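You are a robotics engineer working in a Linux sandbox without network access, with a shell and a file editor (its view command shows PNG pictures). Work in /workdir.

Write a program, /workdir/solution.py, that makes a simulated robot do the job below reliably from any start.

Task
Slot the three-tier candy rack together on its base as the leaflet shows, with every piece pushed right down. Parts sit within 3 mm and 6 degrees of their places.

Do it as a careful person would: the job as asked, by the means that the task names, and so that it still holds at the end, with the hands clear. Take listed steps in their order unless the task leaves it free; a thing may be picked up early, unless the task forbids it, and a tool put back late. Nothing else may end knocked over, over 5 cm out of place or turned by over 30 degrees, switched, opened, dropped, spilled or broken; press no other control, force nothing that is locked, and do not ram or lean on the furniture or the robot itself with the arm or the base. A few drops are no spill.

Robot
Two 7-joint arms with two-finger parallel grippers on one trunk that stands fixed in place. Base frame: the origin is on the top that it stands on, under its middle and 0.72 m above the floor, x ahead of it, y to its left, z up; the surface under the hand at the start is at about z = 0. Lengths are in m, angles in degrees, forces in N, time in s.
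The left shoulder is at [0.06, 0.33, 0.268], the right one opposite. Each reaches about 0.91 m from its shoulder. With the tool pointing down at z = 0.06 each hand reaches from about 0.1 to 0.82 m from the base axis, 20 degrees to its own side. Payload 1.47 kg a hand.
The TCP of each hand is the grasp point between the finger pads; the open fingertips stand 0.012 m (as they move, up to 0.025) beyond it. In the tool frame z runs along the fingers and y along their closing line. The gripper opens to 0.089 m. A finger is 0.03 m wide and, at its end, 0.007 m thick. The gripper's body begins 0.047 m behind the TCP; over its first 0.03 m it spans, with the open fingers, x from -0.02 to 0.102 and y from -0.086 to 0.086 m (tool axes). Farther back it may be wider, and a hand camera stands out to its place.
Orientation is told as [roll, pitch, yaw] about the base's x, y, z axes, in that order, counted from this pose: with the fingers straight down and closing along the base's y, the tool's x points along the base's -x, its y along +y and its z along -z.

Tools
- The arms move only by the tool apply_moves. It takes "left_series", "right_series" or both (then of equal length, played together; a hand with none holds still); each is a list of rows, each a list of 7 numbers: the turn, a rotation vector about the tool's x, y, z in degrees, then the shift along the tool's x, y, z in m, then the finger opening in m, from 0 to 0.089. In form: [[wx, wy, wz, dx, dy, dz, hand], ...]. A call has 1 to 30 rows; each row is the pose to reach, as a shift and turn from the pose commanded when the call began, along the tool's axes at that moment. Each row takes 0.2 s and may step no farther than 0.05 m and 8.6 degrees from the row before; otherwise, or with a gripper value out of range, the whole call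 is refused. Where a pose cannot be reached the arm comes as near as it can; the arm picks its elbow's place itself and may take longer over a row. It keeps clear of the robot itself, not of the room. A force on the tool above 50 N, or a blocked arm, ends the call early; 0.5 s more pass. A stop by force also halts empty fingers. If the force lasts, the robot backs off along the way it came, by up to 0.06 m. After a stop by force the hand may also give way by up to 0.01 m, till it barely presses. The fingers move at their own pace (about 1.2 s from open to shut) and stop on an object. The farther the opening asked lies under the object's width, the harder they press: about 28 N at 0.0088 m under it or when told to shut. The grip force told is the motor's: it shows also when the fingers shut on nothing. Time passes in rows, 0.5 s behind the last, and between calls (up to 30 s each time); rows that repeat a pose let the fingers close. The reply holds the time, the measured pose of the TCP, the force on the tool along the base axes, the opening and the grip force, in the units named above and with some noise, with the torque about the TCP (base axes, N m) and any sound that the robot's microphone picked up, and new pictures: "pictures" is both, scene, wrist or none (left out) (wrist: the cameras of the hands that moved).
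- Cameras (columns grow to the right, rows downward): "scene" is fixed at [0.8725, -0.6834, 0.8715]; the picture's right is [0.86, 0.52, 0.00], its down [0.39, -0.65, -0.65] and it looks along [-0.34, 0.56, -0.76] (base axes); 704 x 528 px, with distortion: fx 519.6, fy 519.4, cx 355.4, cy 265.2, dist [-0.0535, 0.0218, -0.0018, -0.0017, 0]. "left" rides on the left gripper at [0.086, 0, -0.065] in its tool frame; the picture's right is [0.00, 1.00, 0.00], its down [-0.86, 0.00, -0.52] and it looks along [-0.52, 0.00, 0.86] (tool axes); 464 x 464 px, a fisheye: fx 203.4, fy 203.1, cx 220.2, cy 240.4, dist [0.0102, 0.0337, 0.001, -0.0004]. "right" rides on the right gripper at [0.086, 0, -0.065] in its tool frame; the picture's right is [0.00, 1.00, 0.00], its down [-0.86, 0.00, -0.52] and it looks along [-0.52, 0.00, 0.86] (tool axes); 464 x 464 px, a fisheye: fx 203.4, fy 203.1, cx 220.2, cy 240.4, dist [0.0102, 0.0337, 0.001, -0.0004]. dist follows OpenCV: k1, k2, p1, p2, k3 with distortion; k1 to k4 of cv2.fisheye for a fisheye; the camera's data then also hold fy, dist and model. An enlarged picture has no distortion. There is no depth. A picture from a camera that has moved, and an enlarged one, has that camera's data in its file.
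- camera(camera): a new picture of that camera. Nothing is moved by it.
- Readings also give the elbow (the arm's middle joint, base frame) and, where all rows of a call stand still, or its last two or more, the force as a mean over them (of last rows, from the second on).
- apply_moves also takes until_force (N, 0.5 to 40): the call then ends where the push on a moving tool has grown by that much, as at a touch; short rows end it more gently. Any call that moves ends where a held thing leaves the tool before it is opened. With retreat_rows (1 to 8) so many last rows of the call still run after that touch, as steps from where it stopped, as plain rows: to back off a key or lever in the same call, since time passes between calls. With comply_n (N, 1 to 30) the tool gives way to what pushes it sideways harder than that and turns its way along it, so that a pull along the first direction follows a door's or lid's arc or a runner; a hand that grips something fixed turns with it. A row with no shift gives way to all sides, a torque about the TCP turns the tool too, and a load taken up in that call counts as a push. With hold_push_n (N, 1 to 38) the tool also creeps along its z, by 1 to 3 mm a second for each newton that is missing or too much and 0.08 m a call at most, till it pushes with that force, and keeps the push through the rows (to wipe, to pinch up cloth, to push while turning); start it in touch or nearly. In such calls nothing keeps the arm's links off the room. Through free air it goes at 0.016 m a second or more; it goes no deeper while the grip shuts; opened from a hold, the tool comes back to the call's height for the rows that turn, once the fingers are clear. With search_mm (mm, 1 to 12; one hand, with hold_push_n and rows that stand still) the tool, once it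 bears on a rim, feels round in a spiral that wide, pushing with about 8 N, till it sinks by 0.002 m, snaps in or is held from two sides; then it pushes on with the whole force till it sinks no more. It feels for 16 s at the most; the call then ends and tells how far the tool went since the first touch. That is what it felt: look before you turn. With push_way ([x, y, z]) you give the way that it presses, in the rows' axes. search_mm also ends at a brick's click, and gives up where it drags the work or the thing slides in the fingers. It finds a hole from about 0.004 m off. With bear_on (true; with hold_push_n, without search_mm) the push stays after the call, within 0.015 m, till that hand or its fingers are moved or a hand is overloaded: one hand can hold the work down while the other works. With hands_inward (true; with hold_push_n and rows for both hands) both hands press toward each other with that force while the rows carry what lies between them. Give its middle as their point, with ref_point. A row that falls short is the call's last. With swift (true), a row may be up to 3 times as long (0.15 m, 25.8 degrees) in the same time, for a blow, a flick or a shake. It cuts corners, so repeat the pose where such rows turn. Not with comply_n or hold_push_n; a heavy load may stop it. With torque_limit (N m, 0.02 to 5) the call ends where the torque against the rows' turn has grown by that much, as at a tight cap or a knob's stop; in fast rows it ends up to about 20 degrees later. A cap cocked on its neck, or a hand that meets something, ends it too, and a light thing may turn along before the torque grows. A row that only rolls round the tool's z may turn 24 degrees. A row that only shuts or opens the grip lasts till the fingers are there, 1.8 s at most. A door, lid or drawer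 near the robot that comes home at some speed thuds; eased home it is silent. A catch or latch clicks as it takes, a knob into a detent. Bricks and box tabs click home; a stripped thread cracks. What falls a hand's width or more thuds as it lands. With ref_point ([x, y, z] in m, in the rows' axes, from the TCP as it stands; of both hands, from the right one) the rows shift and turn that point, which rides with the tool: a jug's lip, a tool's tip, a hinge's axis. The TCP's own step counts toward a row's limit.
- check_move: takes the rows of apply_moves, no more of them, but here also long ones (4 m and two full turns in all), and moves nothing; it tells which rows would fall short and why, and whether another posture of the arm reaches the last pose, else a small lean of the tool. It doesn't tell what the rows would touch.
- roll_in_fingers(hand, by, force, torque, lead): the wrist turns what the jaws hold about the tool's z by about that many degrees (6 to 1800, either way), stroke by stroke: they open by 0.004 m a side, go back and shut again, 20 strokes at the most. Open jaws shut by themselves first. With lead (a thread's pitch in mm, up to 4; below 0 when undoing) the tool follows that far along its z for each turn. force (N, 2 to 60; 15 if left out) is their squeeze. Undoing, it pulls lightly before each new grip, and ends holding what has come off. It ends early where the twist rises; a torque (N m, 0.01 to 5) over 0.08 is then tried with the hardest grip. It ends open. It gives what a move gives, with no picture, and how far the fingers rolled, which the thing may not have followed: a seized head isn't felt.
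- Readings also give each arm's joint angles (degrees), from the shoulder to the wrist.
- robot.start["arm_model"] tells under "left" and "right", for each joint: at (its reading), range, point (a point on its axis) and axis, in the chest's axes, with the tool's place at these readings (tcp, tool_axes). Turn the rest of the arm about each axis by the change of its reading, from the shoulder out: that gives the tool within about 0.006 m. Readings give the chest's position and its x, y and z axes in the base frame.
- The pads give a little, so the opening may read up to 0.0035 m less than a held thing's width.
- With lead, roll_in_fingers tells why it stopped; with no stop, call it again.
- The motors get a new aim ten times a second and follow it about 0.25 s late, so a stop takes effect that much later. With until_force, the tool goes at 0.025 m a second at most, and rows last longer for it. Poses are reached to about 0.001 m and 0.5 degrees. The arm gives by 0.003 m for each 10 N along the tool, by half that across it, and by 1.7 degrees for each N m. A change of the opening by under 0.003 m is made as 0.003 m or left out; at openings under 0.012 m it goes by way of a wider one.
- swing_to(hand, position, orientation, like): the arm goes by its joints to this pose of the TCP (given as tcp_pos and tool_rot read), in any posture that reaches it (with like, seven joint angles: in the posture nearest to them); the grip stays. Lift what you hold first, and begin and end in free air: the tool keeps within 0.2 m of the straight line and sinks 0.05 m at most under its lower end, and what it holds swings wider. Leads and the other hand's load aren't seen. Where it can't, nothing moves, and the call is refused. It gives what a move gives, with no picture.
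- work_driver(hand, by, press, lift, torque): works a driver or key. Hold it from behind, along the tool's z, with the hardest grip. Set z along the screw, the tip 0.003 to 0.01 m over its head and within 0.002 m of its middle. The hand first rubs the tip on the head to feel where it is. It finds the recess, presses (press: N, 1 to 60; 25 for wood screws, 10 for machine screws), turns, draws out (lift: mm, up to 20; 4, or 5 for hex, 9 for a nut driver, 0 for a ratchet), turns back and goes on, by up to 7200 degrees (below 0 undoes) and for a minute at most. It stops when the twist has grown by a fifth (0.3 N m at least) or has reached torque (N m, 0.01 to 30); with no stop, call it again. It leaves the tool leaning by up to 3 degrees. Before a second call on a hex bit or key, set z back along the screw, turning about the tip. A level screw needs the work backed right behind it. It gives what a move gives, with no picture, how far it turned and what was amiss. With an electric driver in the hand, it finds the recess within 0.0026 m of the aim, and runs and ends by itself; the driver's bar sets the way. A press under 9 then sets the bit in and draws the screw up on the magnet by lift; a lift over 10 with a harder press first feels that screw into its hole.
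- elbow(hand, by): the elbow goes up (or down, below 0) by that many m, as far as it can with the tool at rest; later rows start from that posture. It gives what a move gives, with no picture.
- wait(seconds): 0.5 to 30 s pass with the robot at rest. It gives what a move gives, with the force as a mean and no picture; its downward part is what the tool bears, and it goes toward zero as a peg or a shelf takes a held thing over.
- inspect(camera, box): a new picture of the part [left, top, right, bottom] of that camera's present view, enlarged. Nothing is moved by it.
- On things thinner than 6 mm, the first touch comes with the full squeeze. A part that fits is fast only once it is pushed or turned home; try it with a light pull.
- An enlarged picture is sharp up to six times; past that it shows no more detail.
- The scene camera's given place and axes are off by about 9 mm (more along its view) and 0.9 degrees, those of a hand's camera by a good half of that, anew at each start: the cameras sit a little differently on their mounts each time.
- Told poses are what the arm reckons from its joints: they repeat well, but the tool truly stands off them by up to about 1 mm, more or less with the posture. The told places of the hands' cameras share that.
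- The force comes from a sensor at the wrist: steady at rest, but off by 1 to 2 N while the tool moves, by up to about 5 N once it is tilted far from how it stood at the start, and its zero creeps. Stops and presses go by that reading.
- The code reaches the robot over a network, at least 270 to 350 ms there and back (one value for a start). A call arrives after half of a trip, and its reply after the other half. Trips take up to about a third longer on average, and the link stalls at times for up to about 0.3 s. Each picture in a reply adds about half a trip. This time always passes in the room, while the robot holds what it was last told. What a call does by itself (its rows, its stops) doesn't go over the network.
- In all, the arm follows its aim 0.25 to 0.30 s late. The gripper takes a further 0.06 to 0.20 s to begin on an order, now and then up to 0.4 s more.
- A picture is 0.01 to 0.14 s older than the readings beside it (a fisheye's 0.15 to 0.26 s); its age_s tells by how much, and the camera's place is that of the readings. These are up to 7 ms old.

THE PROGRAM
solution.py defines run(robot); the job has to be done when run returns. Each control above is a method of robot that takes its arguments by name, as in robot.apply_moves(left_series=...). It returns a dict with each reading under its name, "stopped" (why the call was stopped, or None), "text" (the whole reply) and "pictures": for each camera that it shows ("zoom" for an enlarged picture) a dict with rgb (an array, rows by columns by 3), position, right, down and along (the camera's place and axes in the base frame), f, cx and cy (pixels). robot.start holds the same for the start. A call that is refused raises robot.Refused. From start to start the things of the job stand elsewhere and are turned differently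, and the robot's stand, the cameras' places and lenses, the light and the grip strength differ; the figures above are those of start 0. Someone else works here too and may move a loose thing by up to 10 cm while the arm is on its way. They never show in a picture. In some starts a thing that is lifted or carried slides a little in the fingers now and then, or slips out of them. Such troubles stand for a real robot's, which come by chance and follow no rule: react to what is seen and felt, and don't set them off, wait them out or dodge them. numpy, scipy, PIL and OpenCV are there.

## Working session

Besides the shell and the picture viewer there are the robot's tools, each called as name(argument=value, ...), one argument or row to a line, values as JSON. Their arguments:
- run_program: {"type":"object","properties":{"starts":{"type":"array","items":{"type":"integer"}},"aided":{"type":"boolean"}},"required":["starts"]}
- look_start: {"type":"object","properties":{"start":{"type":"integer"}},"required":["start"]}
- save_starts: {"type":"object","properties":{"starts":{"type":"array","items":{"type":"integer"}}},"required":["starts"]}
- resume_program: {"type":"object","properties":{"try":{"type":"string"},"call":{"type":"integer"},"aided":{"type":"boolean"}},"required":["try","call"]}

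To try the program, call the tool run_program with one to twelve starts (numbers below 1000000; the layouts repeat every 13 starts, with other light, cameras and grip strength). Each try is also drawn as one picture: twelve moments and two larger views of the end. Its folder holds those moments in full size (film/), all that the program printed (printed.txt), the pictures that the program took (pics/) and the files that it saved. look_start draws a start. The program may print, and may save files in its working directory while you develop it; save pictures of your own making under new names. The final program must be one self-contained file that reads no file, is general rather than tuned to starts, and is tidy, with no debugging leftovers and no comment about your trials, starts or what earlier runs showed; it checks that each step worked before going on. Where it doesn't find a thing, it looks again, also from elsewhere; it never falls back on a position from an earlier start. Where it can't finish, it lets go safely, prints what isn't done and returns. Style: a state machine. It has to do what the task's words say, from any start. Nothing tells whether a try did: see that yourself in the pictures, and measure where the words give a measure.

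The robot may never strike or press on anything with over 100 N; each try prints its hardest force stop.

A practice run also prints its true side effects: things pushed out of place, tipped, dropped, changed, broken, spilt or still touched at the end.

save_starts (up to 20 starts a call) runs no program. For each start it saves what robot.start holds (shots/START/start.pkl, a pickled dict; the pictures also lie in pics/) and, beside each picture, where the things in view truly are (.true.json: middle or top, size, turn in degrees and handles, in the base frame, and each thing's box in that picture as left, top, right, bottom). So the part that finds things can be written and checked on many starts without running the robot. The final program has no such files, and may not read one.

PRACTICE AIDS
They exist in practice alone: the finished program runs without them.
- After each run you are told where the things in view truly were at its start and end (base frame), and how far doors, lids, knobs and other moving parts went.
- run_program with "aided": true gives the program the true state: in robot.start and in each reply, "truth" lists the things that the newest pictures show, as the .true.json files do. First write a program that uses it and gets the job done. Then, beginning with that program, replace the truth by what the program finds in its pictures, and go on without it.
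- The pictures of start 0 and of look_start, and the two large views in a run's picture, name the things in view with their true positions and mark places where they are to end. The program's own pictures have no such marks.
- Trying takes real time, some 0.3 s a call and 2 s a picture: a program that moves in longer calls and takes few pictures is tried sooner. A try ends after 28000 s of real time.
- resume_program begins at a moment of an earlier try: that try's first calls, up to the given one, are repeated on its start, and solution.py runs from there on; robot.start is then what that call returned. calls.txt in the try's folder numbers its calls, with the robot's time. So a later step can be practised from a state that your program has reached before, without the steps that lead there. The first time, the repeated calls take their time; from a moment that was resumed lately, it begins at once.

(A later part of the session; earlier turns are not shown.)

run_program(
  starts=[170,172,173,174],
  aided=true,
)

```text
start 170: the program ran to its end; ended at 2219 s after 925 calls; force stops 0; side effects: none; picture: runs/040_start170/film.png
truly, at the start (base frame, m): stepped rack side middle [0.214, -0.15, 0.083], turned 45.0 degrees; stepped rack side middle [0.177, -0.113, 0.083], turned 45.0 degrees; slotted rack shelf middle [0.779, 0.134, 0.029], turned 45.0 degrees; slotted rack shelf middle [0.658, 0.254, 0.029], turned 45.0 degrees; slotted rack shelf middle [0.718, 0.194, 0.029], turned 45.0 degrees; rack lip middle [0.361, -0.297, 0.052], turned 45.0 degrees; rack lip middle [0.324, -0.26, 0.052], turned 45.0 degrees; rack lip middle [0.287, -0.223, 0.052], turned 45.0 degrees; rack header middle [0.25, -0.187, 0.07], turned 45.0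 degrees; lane divider middle [0.536, 0.246, 0.033], turned 135.0 degrees; lane divider middle [0.569, 0.279, 0.033], turned 135.0 degrees; lane divider middle [0.601, 0.311, 0.033], turned 135.0 degrees; lane divider middle [0.634, 0.344, 0.033], turned 135.0 degrees; lane divider middle [0.666, 0.376, 0.033], turned 135.0 degrees; candy rack base middle [0.481, 0.007, 0.022], turned 45.0 degrees; rack jig board middle [0.481, 0.007, 0.023], turned 45.0 degrees
truly, at the end (base frame, m): stepped rack side middle [0.41, -0.063, 0.084], turned 135.0 degrees; stepped rack side middle [0.552, 0.078, 0.084], turned 135.0 degrees; slotted rack shelf middle [0.481, 0.007, 0.109], turned 45.0 degrees; slotted rack shelf middle [0.525, -0.036, 0.084], turned -135.0 degrees; slotted rack shelf middle [0.437, 0.051, 0.134], turned 45.0 degrees; rack lip middle [0.547, -0.058, 0.067], turned 45.0 degrees; rack lip middle [0.503, -0.015, 0.092], turned -135.0 degrees; rack lip middle [0.459, 0.029, 0.117], turned 45.0 degrees; rack header middle [0.416, 0.073, 0.16], turned 45.0 degrees; lane divider middle [0.502, -0.059, 0.097], turned 135.0 degrees; lane divider middle [0.548, -0.013, 0.097], turned 135.0 degrees; lane divider middle [0.458, -0.016, 0.122], turned 135.0 degrees; lane divider middle [0.505, 0.031, 0.122], turned 135.0 degrees; lane divider middle [0.437, 0.051, 0.147], turned -45.0 degrees; candy rack leaflet middle [0.534, 0.482, 0.133], turned 48.0 degrees
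7.8  -23.3] [ 83.  -0. 131.] loose true-est [-0.5 -0.2  0.4] tilt 83 cpu 32.0
178 hand_over right side 485.9 r [-90.4 -10.2 260.9] [45. -0. 46.] loose true-est [-1.4  0.8  0.3] tilt 45 grip 15 w9 direct cpu 2.8
shelf 1: x
shelf 1: x
shelf 1: x
255 hand_over shelf 1 629.2 l [-49.  300.2   3.9] [ 0.  0. 90.]  true-est [83.9 -0.2  0.6] tilt 0 grip 4 w55 direct cpu 0.1
255 put_down shelf 1 647.5 l [-279.2  -49.8  -10.5] [  0.  -0. -45.] loose true-est [ 0.2  0.4 -9. ] tilt 0 grip 4 w55 direct cpu 1.0
shelf 2: it slipped out of the fingers
   TEXT 302 search shelf 2 stopped in row 1 (left hand): the held thing left the tool; the commanded pose is now the measured one
301 search shelf 2 768.6 l [112.9 292.8   3.4] [ -1.  -0. -90.] loose true-est [-0.2  0.1  1.1] tilt 0 cpu 35.3
lip 2: x
lip 2: x
lip 2: x
443 hand_over lip 2 1073.5 r [  78.6 -301.5  -15. ] [ 0.  0. 90.]  true-est [-53.5   1.8   0.5] tilt 0 grip 3 w6 direct cpu 0.0
443 put_down lip 2 1086.7 r [100.4 324.1 -10.7] [-40.  -0. 179.] LOST true-est [-0.1 -0.1 -6.1] tilt 48 grip 3 w6 direct cpu 1.1
448 search lip 2 1118.7 l [100.4 330.6 -11.2] [ -90.    0. -180.] loose true-est [-0.7 -0.2 -0.7] tilt 90 cpu 48.7
477 hand_over lip 2 1184.2 r [-77.2 -31.4 292.3] [ -47.    0. -134.] loose true-est [-0.9  0.1 -1.7] tilt 45 grip 2 w6 direct cpu 1.8
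header: x
header: x
header: x
582 hand_over header 1409.3 r [ -25.6 -300.1  -15.4] [ 0.  0. 90.]  true-est [-70.3 300.9 170.4] tilt 1 grip 3 w6 direct cpu 0.0
582 put_down header 1422.1 r [100.  337.5 -13.2] [41.  0. -0.] LOST true-est [-1.3 -4.  -3.4] tilt 45 grip 3 w6 direct cpu 1.0
587 search header 1453.3 l [102.1 345.8 -11.8] [90.  0.  0.] loose true-est [-0.8  0.2 -0.5] tilt 90 cpu 45.2
616 hand_over header 1518.4 r [-43.9 -18.9 291.6] [52.  2. 42.] loose true-est [-0.7 -0.6 -0.8] tilt 51 grip 3 w6 direct cpu 2.8
divider 5: it slipped out of the fingers
796 search divider 5 1937.0 l [ -8.8 156.2 -11.2] [  92.   -1. -172.] loose true-est [-0.2  0.5 -0.5] tilt 90 cpu 40.0
824 hand_over divider 5 2002.8 r [-70.9 -73.4 316.9] [45.  0. 45.] loose true-est [-0.6  1.6  0.7] tilt 45 grip 7 w6 direct cpu 1.3
divider 5: x
divider 5: x
divider 5: x
876 hand_over divider 5 2110.4 r [-71.1 -73.3 317. ] [45. -0. 46.] loose true-est [  7.4  80.  -80.4] tilt 0 grip 7 w6 direct cpu 0.1
876 put_down divider 5 2125.7 r [-280.1  -50.2  -21.2] [ -0.  -0. 180.] loose true-est [0.3 1.6 0.2] tilt 1 grip 7 w6 direct cpu 1.6
The rack is assembled.
TRUE worst 1.6 mm, tilt 0, clock 2218

start 172: the program ran to its end; ended at 1860 s after 812 calls; force stops 0; side effects: none; picture: runs/040_start172/film.png
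truly, at the start (base frame, m): stepped rack side middle [0.457, -0.355, 0.083], turned 90.0 degrees; stepped rack side middle [0.405, -0.355, 0.083], turned 90.0 degrees; slotted rack shelf middle [0.656, 0.245, 0.029], turned 90.0 degrees; slotted rack shelf middle [0.486, 0.245, 0.029], turned 90.0 degrees; slotted rack shelf middle [0.571, 0.245, 0.029], turned 90.0 degrees; rack lip middle [0.665, -0.355, 0.052], turned 90.0 degrees; rack lip middle [0.613, -0.355, 0.052], turned 90.0 degrees; rack lip middle [0.561, -0.355, 0.052], turned 90.0 degrees; rack header middle [0.509, -0.355, 0.07], turned 90.0 degrees; lane divider middle [0.405, 0.153, 0.033], turned 180.0 degrees; lane divider middle [0.405, 0.199, 0.033], turned 180.0 degrees; lane divider middle [0.405, 0.245, 0.033], turned 180.0 degrees; lane divider middle [0.405, 0.291, 0.033], turned 180.0 degrees; lane divider middle [0.405, 0.337, 0.033], turned 180.0 degrees; candy rack base middle [0.535, -0.055, 0.022], turned 90.0 degrees; candy rack leaflet middle [0.227, 0.277, 0.133], turned 88.0 degrees
truly, at the end (base frame, m): stepped rack side middle [0.535, -0.155, 0.084], turned 180.0 degrees; stepped rack side middle [0.535, 0.045, 0.084], turned 180.0 degrees; slotted rack shelf middle [0.535, -0.056, 0.109], turned 90.0 degrees; slotted rack shelf middle [0.597, -0.056, 0.084], turned 90.0 degrees; slotted rack shelf middle [0.473, -0.056, 0.134], turned 90.0 degrees; rack lip middle [0.628, -0.055, 0.067], turned -90.0 degrees; rack lip middle [0.566, -0.055, 0.092], turned 90.0 degrees; rack lip middle [0.504, -0.055, 0.117], turned 90.0 degrees; rack header middle [0.442, -0.055, 0.16], turned -90.0 degrees; lane divider middle [0.597, -0.089, 0.097], turned 180.0 degrees; lane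 divider middle [0.597, -0.023, 0.097], turned 180.0 degrees; lane divider middle [0.535, -0.089, 0.122], turned 0.0 degrees; lane divider middle [0.536, -0.023, 0.122], turned -180.0 degrees; lane divider middle [0.473, -0.056, 0.147], turned 180.0 degrees; painted trim middle [0.37, 0.76, 0.189], turned -90.0 degrees; routing template middle [0.22, 0.76, 0.189], turned -90.0 degrees
left side: x
left side: x
left side: x
79 hand_over left side 204.5 r [-129.9 -299.9   -1.2] [  0.   0. -90.]  true-est [51.9 -0.1  0.2] tilt 0 grip 9 w9 direct cpu 0.0
   REFUSED swing_to put_down left side it found no way there; nothing moved
   REFUSED swing_to put_down left side it found no way there; nothing moved
   REFUSED swing_to put_down left side it found no way there; nothing moved
79 put_down left side 223.8 r [ -0.6 -64.7  14.1] [ 40.  -1. 179.] LOST true-est [-1.5  3.3 -5.2] tilt 45 grip 9 w9 direct cpu 1.2
87 search left side 255.0 r [ -2.3 -64.3   4.5] [ 90.   0. 177.] loose true-est [-0.3 -0.7  0.5] tilt 90 cpu 65.9
115 hand_over left side 320.8 l [-102.5   16.2  287.2] [  47.   14. -166.] loose true-est [ 0.4 -0.1 -0.3] tilt 49 grip 6 w9 direct cpu 2.9
shelf 3: x
shelf 3: x
shelf 3: x
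271 hand_over shelf 3 641.6 l [ 36.9 300.2   4.2] [ 0.  0. 90.]  true-est [  25.1 -301.2   55.3] tilt 0 grip 4 w55 direct cpu 0.2
271 put_down shelf 3 654.4 l [100.5 299.9   4.9] [ 0. -0. 45.] loose true-est [-0.5  0.  -0.4] tilt 0 grip 4 w55 direct cpu 0.7
lip 1: x
lip 1: x
lip 1: x
351 hand_over lip 1 810.5 r [ 130.2 -299.6  -15.8] [ 0.  0. 90.]  true-est [-52.2  -0.4   1.3] tilt 0 grip 2 w6 direct cpu 0.0
351 put_down lip 1 824.4 r [116.7 317.3  -2.7] [-40.  -0. 135.] LOST true-est [ 0.2 -2.  -8. ] tilt 46 grip 2 w6 direct cpu 1.0
356 search lip 1 857.9 l [118.8 320.7  -1.6] [ 91.   0. -41.] loose true-est [ 1.1 -0.6 -0. ] tilt 90 cpu 54.9
385 hand_over lip 1 922.3 r [-129.6   93.9  291.6] [45. -1.  0.] loose true-est [-0.3 -0.3 -0. ] tilt 45 grip 3 w6 direct cpu 2.2
header: x
header: x
header: x
515 hand_over header 1204.5 r [ -25.9 -298.6  -15.5] [ 0.  0. 90.]  true-est [-69.1 297.6 170.5] tilt 0 grip 2 w6 direct cpu 0.0
515 put_down header 1216.1 r [126.  327.   -2.8] [-40.  -0. 135.] LOST true-est [ 0.4 -3.2 -7.9] tilt 45 grip 2 w6 direct cpu 0.9
520 search header 1248.6 l [129.2 330.1  -1.8] [ 90.   0. -41.] loose true-est [ 0.2 -0.7 -0. ] tilt 90 cpu 52.4
549 hand_over header 1312.0 r [-98.6  81.5 293.7] [51.  2. -1.] loose true-est [-0.6  0.  -0.9] tilt 51 grip 3 w6 direct cpu 2.8
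divider 3: x
divider 3: x
divider 3: x
707 hand_over divider 3 1625.8 l [-131.   300.8   -4.8] [ 0.  0. -1.]  true-est [ 1.  45.2 -0.2] tilt 0 grip 7 w6 direct cpu 0.1
707 put_down divider 3 1639.8 l [ 30.1 299.9  -1.4] [   0.    0. -135.] loose true-est [-0.   0.1 -5.6] tilt 0 grip 7 w6 direct cpu 0.7
The rack is assembled.
TRUE worst 1.3 mm, tilt 0, clock 1859

start 173: the program ran to its end; ended at 1951 s after 839 calls; force stops 0; side effects: none; picture: runs/040_start173/film.png
truly, at the start (base frame, m): stepped rack side middle [0.457, -0.355, 0.083], turned 90.0 degrees; stepped rack side middle [0.405, -0.355, 0.083], turned 90.0 degrees; slotted rack shelf middle [0.656, 0.245, 0.029], turned 90.0 degrees; slotted rack shelf middle [0.486, 0.245, 0.029], turned 90.0 degrees; slotted rack shelf middle [0.571, 0.245, 0.029], turned 90.0 degrees; rack lip middle [0.665, -0.355, 0.052], turned 90.0 degrees; rack lip middle [0.613, -0.355, 0.052], turned 90.0 degrees; rack lip middle [0.561, -0.355, 0.052], turned 90.0 degrees; rack header middle [0.509, -0.355, 0.07], turned 90.0 degrees; lane divider middle [0.405, 0.153, 0.033], turned 180.0 degrees; lane divider middle [0.405, 0.199, 0.033], turned 180.0 degrees; lane divider middle [0.405, 0.245, 0.033], turned 180.0 degrees; lane divider middle [0.405, 0.291, 0.033], turned 180.0 degrees; lane divider middle [0.405, 0.337, 0.033], turned 180.0 degrees; candy rack leaflet middle [0.23, 0.291, 0.133], turned 90.0 degrees; candy rack base middle [0.535, -0.055, 0.022], turned 90.0 degrees
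truly, at the end (base frame, m): stepped rack side middle [0.535, -0.155, 0.084], turned 180.0 degrees; stepped rack side middle [0.535, 0.045, 0.084], turned 180.0 degrees; slotted rack shelf middle [0.535, -0.055, 0.109], turned 90.0 degrees; slotted rack shelf middle [0.597, -0.055, 0.084], turned 90.0 degrees; slotted rack shelf middle [0.473, -0.056, 0.134], turned 90.0 degrees; rack lip middle [0.628, -0.056, 0.067], turned 90.0 degrees; rack lip middle [0.566, -0.055, 0.092], turned 90.0 degrees; rack lip middle [0.504, -0.056, 0.117], turned 90.0 degrees; rack header middle [0.442, -0.055, 0.16], turned -90.0 degrees; lane divider middle [0.597, -0.088, 0.097], turned 180.0 degrees; lane divider middle [0.598, -0.022, 0.097], turned 180.0 degrees; lane divider middle [0.535, -0.088, 0.122], turned 0.0 degrees; lane divider middle [0.536, -0.022, 0.122], turned 180.0 degrees; lane divider middle [0.473, -0.056, 0.147], turned -180.0 degrees; painted trim middle [0.37, 0.76, 0.189], turned -90.0 degrees; routing template middle [0.22, 0.76, 0.189], turned -90.0 degrees
5.3  -24.4  -15.6] [40. -0. 45.] LOST true-est [ 3.3 -2.3 -4.4] tilt 45 grip 9 w9 direct cpu 1.9
110 search right side 304.5 r [-306.6  -20.6  -24.7] [90. -0. 40.] loose true-est [ 0.2 -0.2  0.5] tilt 90 cpu 38.6
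136 hand_over right side 373.5 l [-185.4   -8.6  259.7] [  45.   -0. -180.] loose true-est [ 0.4 -1.2 -0.6] tilt 45 grip 14 w9 direct cpu 2.5
   REFUSED swing_to transport right side it found no way there; nothing moved
   REFUSED swing_to transport right side it found no way there; nothing moved
shelf 2: x
shelf 2: x
shelf 2: x
244 hand_over shelf 2 591.4 l [121.1 299.8   4.1] [ 0.  0. 90.]  true-est [-85.1   0.2   0.4] tilt 0 grip 4 w55 direct cpu 0.1
244 put_down shelf 2 604.5 l [-279.9  -49.9  -12.1] [-0.  0. 45.] loose true-est [-0.1 -1.  -7.4] tilt 0 grip 4 w55 direct cpu 0.8
   TEXT 311 lift lip 1 stopped in row 4 (right hand): the held thing left the tool; the commanded pose is now the measured one
lip 1: it slipped out of the fingers
313 search lip 1 777.3 r [ 129.6 -300.1  -15.1] [ 0. -0. 90.] loose true-est [0.3 0.2 0.6] tilt 0 cpu 51.4
lip 2: x
lip 2: x
lip 2: x
409 hand_over lip 2 974.9 r [  78.4 -297.7  -15.5] [ 0.  0. 90.]  true-est [-52.4  -2.3   1. ] tilt 0 grip 2 w6 direct cpu 0.0
409 put_down lip 2 986.9 r [116.3 317.7  -3.4] [-40.   0. 135.] LOST true-est [ 1.8 -2.7 -7.3] tilt 46 grip 2 w6 direct cpu 1.0
414 search lip 2 1020.5 l [119.8 321.   -2. ] [-90.  -0. 139.] loose true-est [-0.1 -0.7 -0.1] tilt 90 cpu 47.8
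443 hand_over lip 2 1085.5 r [-129.8   94.7  292.9] [ -47.    1. -180.] loose true-est [ 0.8 -0.1 -1.3] tilt 45 grip 2 w6 direct cpu 1.9
header: x
header: x
header: x
547 hand_over header 1306.0 r [ -25.5 -299.   -15.3] [ 0.  0. 90.]  true-est [-70.5 298.  169.3] tilt 0 grip 2 w6 direct cpu 0.1
547 put_down header 1317.8 r [126.2 326.    1.3] [-40.  -0. 135.] LOST true-est [  6.6  -0.6 -13. ] tilt 45 grip 2 w6 direct cpu 1.2
552 search header 1350.8 l [136.5 332.6  -2. ] [ 90.   0. -41.] loose true-est [-0.5 -0.5 -0. ] tilt 90 cpu 55.2
581 hand_over header 1414.9 r [-97.4  81.1 291.2] [52.  2. -3.] loose true-est [ 0.3 -1.1  0.2] tilt 52 grip 3 w6 direct cpu 2.0
divider 3: x
divider 3: x
divider 3: x
739 hand_over divider 3 1731.9 l [-128.5  300.    -4.8] [0. 0. 1.]  true-est [-1.5 46.  -0.2] tilt 0 grip 7 w6 direct cpu 0.1
739 put_down divider 3 1746.5 l [ 30.3 300.2  -6.3] [   0.    0. -134.] loose true-est [ 0.7 -1.2 -0.7] tilt 0 grip 7 w6 direct cpu 0.9
The rack is assembled.
TRUE worst 1.0 mm, tilt 0, clock 1950

start 174: the program ran to its end; ended at 1930 s after 830 calls; force stops 0; side effects: none; picture: runs/040_start174/film.png
truly, at the start (base frame, m): stepped rack side middle [0.214, -0.15, 0.083], turned 45.0 degrees; stepped rack side middle [0.177, -0.113, 0.083], turned 45.0 degrees; slotted rack shelf middle [0.779, 0.134, 0.029], turned 45.0 degrees; slotted rack shelf middle [0.658, 0.254, 0.029], turned 45.0 degrees; slotted rack shelf middle [0.718, 0.194, 0.029], turned 45.0 degrees; rack lip middle [0.361, -0.297, 0.052], turned 45.0 degrees; rack lip middle [0.324, -0.26, 0.052], turned 45.0 degrees; rack lip middle [0.287, -0.223, 0.052], turned 45.0 degrees; rack header middle [0.25, -0.187, 0.07], turned 45.0 degrees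; lane divider middle [0.536, 0.246, 0.033], turned 135.0 degrees; lane divider middle [0.569, 0.279, 0.033], turned 135.0 degrees; lane divider middle [0.601, 0.311, 0.033], turned 135.0 degrees; lane divider middle [0.634, 0.344, 0.033], turned 135.0 degrees; lane divider middle [0.666, 0.376, 0.033], turned 135.0 degrees; candy rack base middle [0.481, 0.007, 0.022], turned 45.0 degrees; rack jig board middle [0.481, 0.007, 0.023], turned 45.0 degrees
truly, at the end (base frame, m): stepped rack side middle [0.41, -0.063, 0.084], turned 135.0 degrees; stepped rack side middle [0.552, 0.078, 0.084], turned 135.0 degrees; slotted rack shelf middle [0.481, 0.008, 0.109], turned -135.0 degrees; slotted rack shelf middle [0.525, -0.036, 0.084], turned 45.0 degrees; slotted rack shelf middle [0.437, 0.052, 0.134], turned 45.0 degrees; rack lip middle [0.546, -0.058, 0.067], turned 45.0 degrees; rack lip middle [0.502, -0.014, 0.092], turned 45.0 degrees; rack lip middle [0.459, 0.03, 0.117], turned -135.0 degrees; rack header middle [0.415, 0.073, 0.16], turned -135.0 degrees; lane divider middle [0.501, -0.059, 0.097], turned 134.0 degrees; lane divider middle [0.549, -0.013, 0.097], turned 135.0 degrees; lane divider middle [0.458, -0.016, 0.122], turned 135.0 degrees; lane divider middle [0.505, 0.031, 0.122], turned 135.0 degrees; lane divider middle [0.437, 0.052, 0.147], turned 135.0 degrees; candy rack leaflet middle [0.523, 0.469, 0.133], turned 47.0 degrees
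left side: x
left side: x
left side: x
79 hand_over left side 198.3 r [-129.7 -299.9   -1.2] [  0.   0. -90.]  true-est [51.5  0.2  0.2] tilt 0 grip 8 w9 direct cpu 0.1
   REFUSED swing_to put_down left side it found no way there; nothing moved
79 put_down left side 213.3 r [-26.4  -6.1  13.4] [ -40.   -1. -134.] LOST true-est [ 1.7 -2.1 -4.5] tilt 45 grip 8 w9 direct cpu 1.7
85 search left side 241.4 r [-28.6  -5.7   4.3] [ -90.   -0. -133.] loose true-est [-0.3 -0.1  0.4] tilt 90 cpu 59.8
113 hand_over left side 309.0 l [ -56.5 -131.5  278.5] [-45.   0.  44.] loose true-est [-0.5  0.7 -0.7] tilt 45 grip 9 w9 direct cpu 2.9
shelf 2: x
shelf 2: x
shelf 2: x
247 hand_over shelf 2 575.8 l [121.4 299.6   4.4] [ 0.  0. 90.]  true-est [-86.5   0.3   0.1] tilt 0 grip 13 w55 direct cpu 0.2
247 put_down shelf 2 585.1 l [121.4 299.6   4.4] [ 0.  0. 90.]  true-est [-86.5   0.3   0.1] tilt 0 grip 13 w55 direct cpu 0.8
shelf 2: it slipped out of the fingers
251 search shelf 2 610.9 l [-275.9  -31.5  -20. ] [-1. -0. 92.] loose true-est [-0.4  0.6  0.5] tilt 0 cpu 35.9
lip 3: x
lip 3: x
lip 3: x
418 hand_over lip 3 965.8 r [  25.9 -302.1  -15.3] [ 0.  0. 90.]  true-est [  4.1 302.9  40.8] tilt 0 grip 3 w6 direct cpu 0.1
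418 put_down lip 3 979.1 r [ 99.9 325.3 -12.7] [ -40.   -0. -180.] LOST true-est [-0.8 -3.1 -3.8] tilt 49 grip 3 w6 direct cpu 1.1
423 search lip 3 1010.6 l [ 98.3 329.4 -11.1] [90.  0.  2.] loose true-est [ 0.3 -0.5 -0.9] tilt 90 cpu 45.6
452 hand_over lip 3 1077.3 r [-72.4 -33.3 287.3] [46.  3. 42.] loose true-est [-1.4  1.1 -0.3] tilt 45 grip 3 w6 direct cpu 2.8
header: x
header: x
header: x
531 hand_over header 1237.9 r [ -25.4 -300.4  -15.6] [ 0.  0. 90.]  true-est [-71.2 300.6 169.6] tilt 0 grip 3 w6 direct cpu 0.1
531 put_down header 1251.5 r [ 99.9 336.6  -7.7] [-40.  -0. 180.] LOST true-est [-1.4  0.9 -8.1] tilt 45 grip 3 w6 direct cpu 1.4
536 search header 1285.5 l [ 97.5 347.9 -11.1] [90. -0.  2.] loose true-est [ 0.1 -0.5 -0.7] tilt 90 cpu 54.3
565 hand_over header 1350.2 r [-42.4 -19.2 292.5] [50.  1. 42.] loose true-est [-2.   1.8 -0.7] tilt 49 grip 3 w6 direct cpu 1.9
divider 5: x
divider 5: x
divider 5: x
782 hand_over divider 5 1830.8 l [-127.8  392.6   -4.9] [0. 0. 1.]  true-est [ 127.4 -358.5   88.9] tilt 0 grip 7 w6 direct cpu 0.1
782 put_down divider 5 1843.8 l [ 29.8 300.4  -5.5] [ -0.   0. -90.] loose true-est [-0.5 -0.5 -1.5] tilt 0 grip 7 w6 direct cpu 1.1
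The rack is assembled.
TRUE worst 1.7 mm, tilt 0, clock 1929
```

```bash
cd /workdir/dev; mkdir -p v40; cp p?_*.py v40/; cat p1_model.py
```

```text
"""Slot the three-tier candy rack together on its base.

Every piece is found with the wrist cameras by fitting its outline to the picture, gripped, measured
again in the hand over its place, lowered with a compliant, force-limited push and checked afterwards.

Jig frame: origin in the middle of the base's top, x towards the rack's front, y to the left, z up.
"""
import collections
import contextlib
import functools
import itertools

import cv2
import numpy as np
from scipy.spatial import cKDTree
from scipy.spatial.transform import Rotation

MM = 1e-3
DEG = np.pi / 180
EX, EY, EZ = np.eye(3)


# ---------------------------------------------------------------- poses

def frame(position=(0, 0, 0), yaw=0.0, pitch=0.0, roll=0.0):
    """A 4 x 4 pose from a position and angles in degrees."""
    pose = np.eye(4)
    pose[:3, :3] = Rotation.from_euler("xyz", [roll, pitch, yaw], degrees=True).as_matrix()
    pose[:3, 3] = position
    return pose


def nudge(six):
    """A pose from a shift in mm and a rotation vector in degrees."""
    pose = np.eye(4)
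    pose[:3, :3] = cv2.Rodrigues(np.asarray(six[3:6], float) * DEG)[0]
    pose[:3, 3] = np.asarray(six[:3]) * MM
    return pose


def as_nudge(pose):
    return np.r_[pose[:3, 3] / MM, Rotation.from_matrix(pose[:3, :3]).as_rotvec(degrees=True)]


def inverse(pose):
    back = np.eye(4)
    back[:3, :3] = pose[:3, :3].T
    back[:3, 3] = -pose[:3, :3].T @ pose[:3, 3]
    return back


def carry(pose, points):
    return np.asarray(points) @ pose[:3, :3].T + pose[:3, 3]


def moved(pose, x=0.0, y=0.0, z=0.0):
    """The pose shifted along the axes of the frame that it is given in."""
    return frame((x, y, z)) @ pose


def at_height(pose, height):
    return moved(pose, z=height - pose[2, 3])


def heading(pose):
    return np.degrees(np.arctan2(pose[1, 0], pose[0, 0]))


def wrap(angle):
    return (angle + 180) % 360 - 180


def unit(vector):
    return np.asarray(vector, float) / np.linalg.norm(vector)


def pointing(position, z_axis, x_hint):
    """The pose with this z axis whose x axis comes nearest to the hint."""
    pose, y_axis = frame(position), unit(np.cross(z_axis, x_hint))
    pose[:3, :3] = np.transpose([np.cross(y_axis, unit(z_axis)), y_axis, unit(z_axis)])
    return pose


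def between(a, b, part):
    """The pose that lies this part of the way from a to b, with the origin on the straight line."""
    return a @ nudge(part * as_nudge(inverse(a) @ b))


def advanced(pose, distance):
    """The pose shifted along its own z axis."""
    return moved(pose, *pose[:3, 2] * distance)


def spot(x, y, z, yaw=0.0):
    """A level pose from millimetres."""
    return frame(np.array([x, y, z]) * MM, yaw)


POINTING_DOWN = frame(pitch=180)
HALF_TURN = frame(yaw=180)
CAMERA_MOUNT = frame((0.086, 0, -0.065), yaw=90, roll=-31.15)


def tool(position, yaw, pitch=0.0):
    """The pose of a tool that points down, in the angles that the robot tells."""
    return frame(position, yaw, pitch) @ POINTING_DOWN


# ---------------------------------------------------------------- solids: lists of (pose, boxes)

def boxes_of(*extents):
    """Boxes as lowest and highest corners, from their ranges in x, y and z in mm."""
    return np.sort(np.array(extents, float), axis=2).transpose(0, 2, 1) * MM


def corners_of(solids):
    picks = np.array(list(itertools.product((0, 1), repeat=3)))
    return np.vstack([carry(pose, boxes[:, picks, [0, 1, 2]].reshape(-1, 3)) for pose, boxes in solids])


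def clearance(solids, others):
    """A lower bound of the distance between two lists of solids; negative where they overlap."""
    def unpack(group):
        return (np.vstack([carry(pose, boxes.mean(1)) for pose, boxes in group]),
                np.vstack([(boxes[:, 1] - boxes[:, 0])[:, :, None] / 2 * pose[:3, :3].T for pose, boxes in group]))

    if not others:
        return np.inf
    (middle_a, a), (middle_b, b) = unpack(solids), unpack(others)
    a, b = np.broadcast_arrays(a[:, None], b[None])
    halves = np.concatenate([a, b], 2)
    axes = np.concatenate([halves, np.cross(a[:, :, :, None], b[:, :, None]).reshape(*a.shape[:2], 9, 3) + 1e-12], 2)
    axes /= np.linalg.norm(axes, axis=3, keepdims=True)
    apart = np.abs(np.einsum("abki,abi->abk", axes, middle_b[None] - middle_a[:, None]))
    return float((apart - np.abs(axes @ halves.swapaxes(2, 3)).sum(3)).max(2).min())


def distances(points, solids):
    """How far each point is from the nearest of the solids."""
    gaps = [np.abs(carry(inverse(pose), points) - boxes.mean(1)[:, None]) - np.diff(boxes, axis=1) / 2 for pose, boxes in solids]
    return np.linalg.norm(np.maximum(np.vstack(gaps), 0), axis=2).min(0)


def fingertip(gap):
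    """How far the fingertips stand beyond the TCP at this opening."""
    return 0.0245 - 0.013 * ((gap - 0.017) / 0.072) ** 2


def hand_solids(pose, gap):
    """The camera (first), the gripper's body, the wrist and the fingers."""
    half, tip = gap / 2 / MM, fingertip(gap) / MM
    extents = [((74, 110), (-14, 14), (-101, -66)), ((36, 80), (-6, 6), (-128, -92)),
               ((-23, 29), (-51, 51), (-85, -47)), ((-33, 36), (-51, 51), (-160, -85)),
               ((-56, -33), (-17, 17), (-122, -81)), ((-40, 40), (-40, 40), (-295, -160))]
    for x, inner, outer, back, front in ((16, half, half + 7.7, tip - 41, tip), (8.5, half, half + 14, tip - 41, tip - 8),
                                         (14, half, half + 18, -50, tip - 41), (6.5, half, half + 33, -60, tip - 49),
                                         (6.5, half, 54 + 0.76 * half, -90, tip - 61)):
        extents += [((-x, x), (sign * inner, sign * outer), (back, front)) for sign in (1, -1)]
    return [(pose, boxes_of(*extents))]


# ---------------------------------------------------------------- shapes (mm)

class Shape:
    """Points along the visible edges of a thing, and boxes that fill it; `flips` leave it looking much the same."""

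    def __init__(self, name, *flips):
        self.name, self.flips = name, [np.eye(4), *flips]
        self.rows, self.lines, self.extents, self.slanted = [], [], [], []
        self.printed = np.zeros((0, 3))

    def edge(self, start, end, normal_a, normal_b, dark_side=(0, 0, 0), spacing=3.0):
        """A straight edge between two faces with these normals."""
        start, end = np.array(start, float), np.array(end, float)
        length = np.linalg.norm(end - start)
        margin = min(1.5, 0.3 * length)
        count = int(round((length - 2 * margin) / spacing)) + 1
        way = (end - start) / length
        self.lines.append((length * MM, start * MM, end * MM))
        for s in np.linspace(margin, length - margin, count) if count > 1 else [length / 2]:
            self.rows.append([(start + s * way) * MM, way, unit(normal_a), unit(normal_b), dark_side])

    def box(self, x, y, z):
        self.extents.append((x, y, z))

    def rim(self, middle, length, width, slot=False):
        """The edges of a level rectangle: the top of a block, or the mouth of a dark slot."""
        for out, along, a, b in ((EX, EY, length, width), (-EX, EY, length, width),
                                 (EY, EX, width, length), (-EY, EX, width, length)):
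            self.edge(middle + (out * a - along * b) / 2, middle + (out * a + along * b) / 2, EZ,
                      -out if slot else out, -out * slot, 1.5 if slot else 4.0)

    def block(self, x, y, z):
        self.rim(np.array([np.mean(x), np.mean(y), max(z)]), np.ptp(x), np.ptp(y))
        self.box(x, y, z)

    def plate(self, outline, thickness, spacing=3.0):
        """An upright board from its outline in x and z, counter-clockwise; None skips a stretch."""
        corners = [None if c is None else np.array([c[0], 0.0, c[1]]) for c in outline]
        half = EY * thickness / 2
        for before, a, b in zip(corners[-1:] + corners, corners, corners[1:] + corners[:1]):
            if a is None or b is None:
                continue
            out = np.cross(EY, unit(b - a))
            if before is not None and np.cross(EY, a - before) @ (b - a) < 0:
                self.edge(a - half, a + half, np.cross(EY, a - before), out, spacing=0.8)
            for sign in (1, -1):
                self.edge(a + sign * half, b + sign * half, sign * EY, out, spacing=spacing)

    def tab(self, x, width, thickness, root, tip, chamfer=(2.0, 3.8)):
        """A tongue with a chamfered end."""
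        up = EZ * np.sign(tip - root)
        neck = tip - chamfer[1] * up[2]
        for out, along, a, b in ((EX, EY, width, thickness), (-EX, EY, width, thickness),
                                 (EY, EX, thickness, width), (-EY, EX, thickness, width)):
            slope = out * chamfer[1] + up * chamfer[0]
            low = np.array([x, 0, neck]) + out * a / 2
            high = np.array([x, 0, tip]) + out * (a / 2 - chamfer[0])
            self.edge(low - along * b / 2, low + along * b / 2, out, slope, spacing=2.0)
            self.edge(high - along * (b / 2 - chamfer[0]), high + along * (b / 2 - chamfer[0]), up, slope, spacing=2.0)
        for sx, sy in itertools.product((1, -1), repeat=2):
            corner = np.array([x + sx * width / 2, sy * thickness / 2, 0])
            self.edge(corner + EZ * root, corner + EZ * neck, sx * EX, sy * EY, spacing=2.0)
        self.box((x - width / 2, x + width / 2), (-thickness / 2, thickness / 2), (root, neck))

    def done(self):
        self.points, self.ways, self.normal_a, self.normal_b, self.dark = np.array(self.rows, float).transpose(1, 0, 2)
        self.rounded = np.sum(self.normal_a * self.normal_b, 1) > 0.95
        self.lines = sorted(self.lines, key=lambda line: -line[0])
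        self.lines = [line for line in self.lines[:12] if line[0] > 0.15 * self.lines[0][0]]
        self.middle = (self.points.min(0) + self.points.max(0)) / 2
        self.radius = np.linalg.norm(self.points - self.middle, axis=1).max()
        self.parts = [(np.eye(4), boxes_of(*self.extents))] + self.slanted
        return self

    def at(self, pose):
        """The solids of this shape at a pose."""
        return [(pose @ part, boxes) for part, boxes in self.parts]


TABLE_Z = -29.0
BOARD_Z = -15.0
BOARD_X = 165.0
SIDE_Y = 100.0
FEET_X = (-50.0, 65.0)
FOOT_DEPTH = 14.0
TIER_X = (62.0, 0.0, -62.0)
TIER_Z = (50.0, 75.0, 100.0)
TAB_HEIGHT = 24.0
SHELF_THICKNESS = 9.0
NOTCH_X = (93.0, 31.0, -31.0, -93.0)
NOTCH_Z = (12.4, 37.4, 62.4, 87.4)
NOTCH_DEPTH = 12.0
LIP_HEIGHT = 75.0
HEADER_HEIGHT = 112.0
LANE_Y = 33.3
DIVIDER_TAB = 8.0
HOLDER_Y = (208.0, 254.0, 300.0, 346.0, 392.0)
LEAFLET_THICKNESS = 3.0


def jig_shape():
    """The board with its comb, rails, divider holder and fences, on the table."""
    shape = Shape("jig")
    shape.block((-BOARD_X, BOARD_X), (-440, 440), (TABLE_Z, BOARD_Z))
    shape.block((-156, -104), (185, 415), (BOARD_Z, -5))
    for y in HOLDER_Y:
        shape.rim(np.array([-130, y, -5]), 24.6, 6.6, slot=True)
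    for sign in (1, -1):
        shape.block((-147, 147), (-300 + 21 * sign, -300 + 39 * sign), (BOARD_Z, 17))
        shape.block((-78, 150), (300 + 69 * sign, 300 + 81 * sign), (BOARD_Z, -5))
        shape.block((111 * sign, 119 * sign), (-85, 85), (BOARD_Z, -4))
        shape.block((-65, 65), (126 * sign, 134 * sign), (BOARD_Z, -4))
    shape.box((-900, 900), (-900, 900), (TABLE_Z - 500, TABLE_Z))
    return shape.done()


def base_shape(outline):
    shape = Shape("base")
    (shape.block if outline else shape.box)((-110, 110), (-125, 125), (BOARD_Z, 0))
    for x, y in itertools.product(FEET_X, (-SIDE_Y, SIDE_Y)):
        shape.rim(np.array([x, y, 0]), 30.6, 9.6, slot=True)
    return shape.done()


def shelf_shape(name, lanes):
    shape = Shape(name)
    shape.block((-120, 120), (-27.5, 27.5), (-SHELF_THICKNESS, 0))
    for sign in (1, -1):
        shape.rim(EX * sign * (SIDE_Y + 0.2), 10, 30.6, slot=True)
    for x in lanes:
        shape.rim(EX * x, 6.6, 24.6, slot=True)
    return shape.done()


def side_shape():
    shape = Shape("side")
    outline = [(108, 0), (108, 24.6), (98.3, 24.6), (96.3, 21.1), (96.3, NOTCH_Z[0]), (89.7, NOTCH_Z[0])]
    for x, z, notch in zip(TIER_X, TIER_Z, NOTCH_Z[1:]):
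        outline += [(x + 27.7, z - 3.5), (x + 25.7, z), (x + 15, z), None, (x - 15, z), (x - 25.7, z),
                    (x - 27.7, z - 3.5), (x - 27.7, notch), (x - 34.3, notch)]
        shape.box((x - 27.7, x + 27.7), (-4.5, 4.5), (0, z - 1))
        shape.box((x - 34.3, x - 27.7), (-4.5, 4.5), (0, notch))
        shape.tab(x, 30, 9, z, z + TAB_HEIGHT)
    outline += [(-96.3, 108.5), (-98.3, 112), (-108, 112), (-108, 0)]
    for x in FEET_X:
        outline += [(x - 15, 0), None, (x + 15, 0)]
        shape.tab(x, 30, 9, 0, -FOOT_DEPTH - 0.3)
    shape.plate(outline, 9)
    shape.box((96.3, 108), (-4.5, 4.5), (0, 23))
    shape.box((89.7, 96.3), (-4.5, 4.5), (0, NOTCH_Z[0]))
    shape.box((-108, -96.3), (-4.5, 4.5), (0, 111))
    return shape.done()


def rounded_top(half_length, height, radius):
    arc = [(half_length - radius + radius * np.cos(a), height - radius + radius * np.sin(a))
           for a in np.linspace(0, np.pi / 2, 7)]
    return arc + [(-x, z) for x, z in arc[::-1]]


def panel_shape(name, height):
    shape = Shape(name, frame(height * MM * EZ, roll=180))
    outline = [(120, 0)] + rounded_top(120, height - 0.1, 8.8) + [(-120, 0)]
    for x in (-SIDE_Y, SIDE_Y):
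        outline += [(x - 7, 0), (x - 5, 2.3), (x - 5, NOTCH_DEPTH), (x + 5, NOTCH_DEPTH), (x + 5, 2.3), (x + 7, 0)]
    shape.plate(outline, 5.7)
    shape.box((-120, 120), (-2.9, 2.9), (NOTCH_DEPTH, height - 7))
    shape.box((-113, 113), (-2.9, 2.9), (NOTCH_DEPTH, height))
    shape.box((-94, 94), (-2.9, 2.9), (0, NOTCH_DEPTH))
    return shape.done()


def divider_shape():
    shape = Shape("divider", frame(26.3 * MM * EZ, roll=180))
    shape.plate([(26, 0.3)] + rounded_top(26, 26, 8) + [(-26, 0.3), (-12, 0.3), None, (12, 0.3)], 5.7, spacing=1.5)
    shape.tab(0, 24, 5.7, 0, -DIVIDER_TAB, (1.5, 2.3))
    shape.box((-26, 26), (-2.9, 2.9), (0.3, 20))
    shape.box((-20, 20), (-2.9, 2.9), (0.3, 26))
    return shape.done()


def leaflet_shape():
    """The leaflet's card stand, from the middle of its printed face: a foot slopes back from its lower edge."""
    shape = Shape("leaflet", HALF_TURN, POINTING_DOWN, HALF_TURN @ POINTING_DOWN)
    shape.plate([(210, -152.5), (210, 152.5), (-210, 152.5), (-210, -152.5)], LEAFLET_THICKNESS, spacing=8)
    shape.box((-210, 210), (-LEAFLET_THICKNESS / 2, LEAFLET_THICKNESS / 2), (-152.5, 152.5))
    shape.printed = np.array([*itertools.product(range(-204, 205, 8), [-LEAFLET_THICKNESS / 2], range(-144, 145, 8))]) * MM
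    fold, foot = -152.5 * EZ, frame(-152.5 * MM * EZ, roll=29.7)
    back, normal = foot[:3, 1], foot[:3, 2]
    shape.slanted.append((foot, boxes_of(((-209, 209), (3, 192), (-1, 1)))))
    shape.edge(fold + 193 * back - 210 * EX, fold + 193 * back + 210 * EX, normal, -normal, spacing=8)
    for side in (1, -1):
        shape.edge(fold + side * 210 * EX, fold + side * 210 * EX + 193 * back, normal, -normal, spacing=8)
        shape.edge(fold + side * 126 * EX + 234 * EZ, fold + side * 126 * EX + 184 * back, EX, -EX, spacing=8)
        for z in range(-130, 80, 20):
            shape.box((side * 125, side * 127), (0, np.interp(z, (-143, -61, 72), (0, 150, 0))), (z - 10, z + 10))
    return shape.done()


JIG = jig_shape()
BASE = base_shape(outline=True)
BASE_SLOTS = base_shape(outline=False)
SIDE = side_shape()
SHELF = shelf_shape("two-slot shelf", (-LANE_Y, LANE_Y))
TOP_SHELF = shelf_shape("one-slot shelf", (0,))
LIP = panel_shape("lip", LIP_HEIGHT)
HEADER = panel_shape("header", HEADER_HEIGHT)
DIVIDER = divider_shape()
LEAFLET = leaflet_shape()
```

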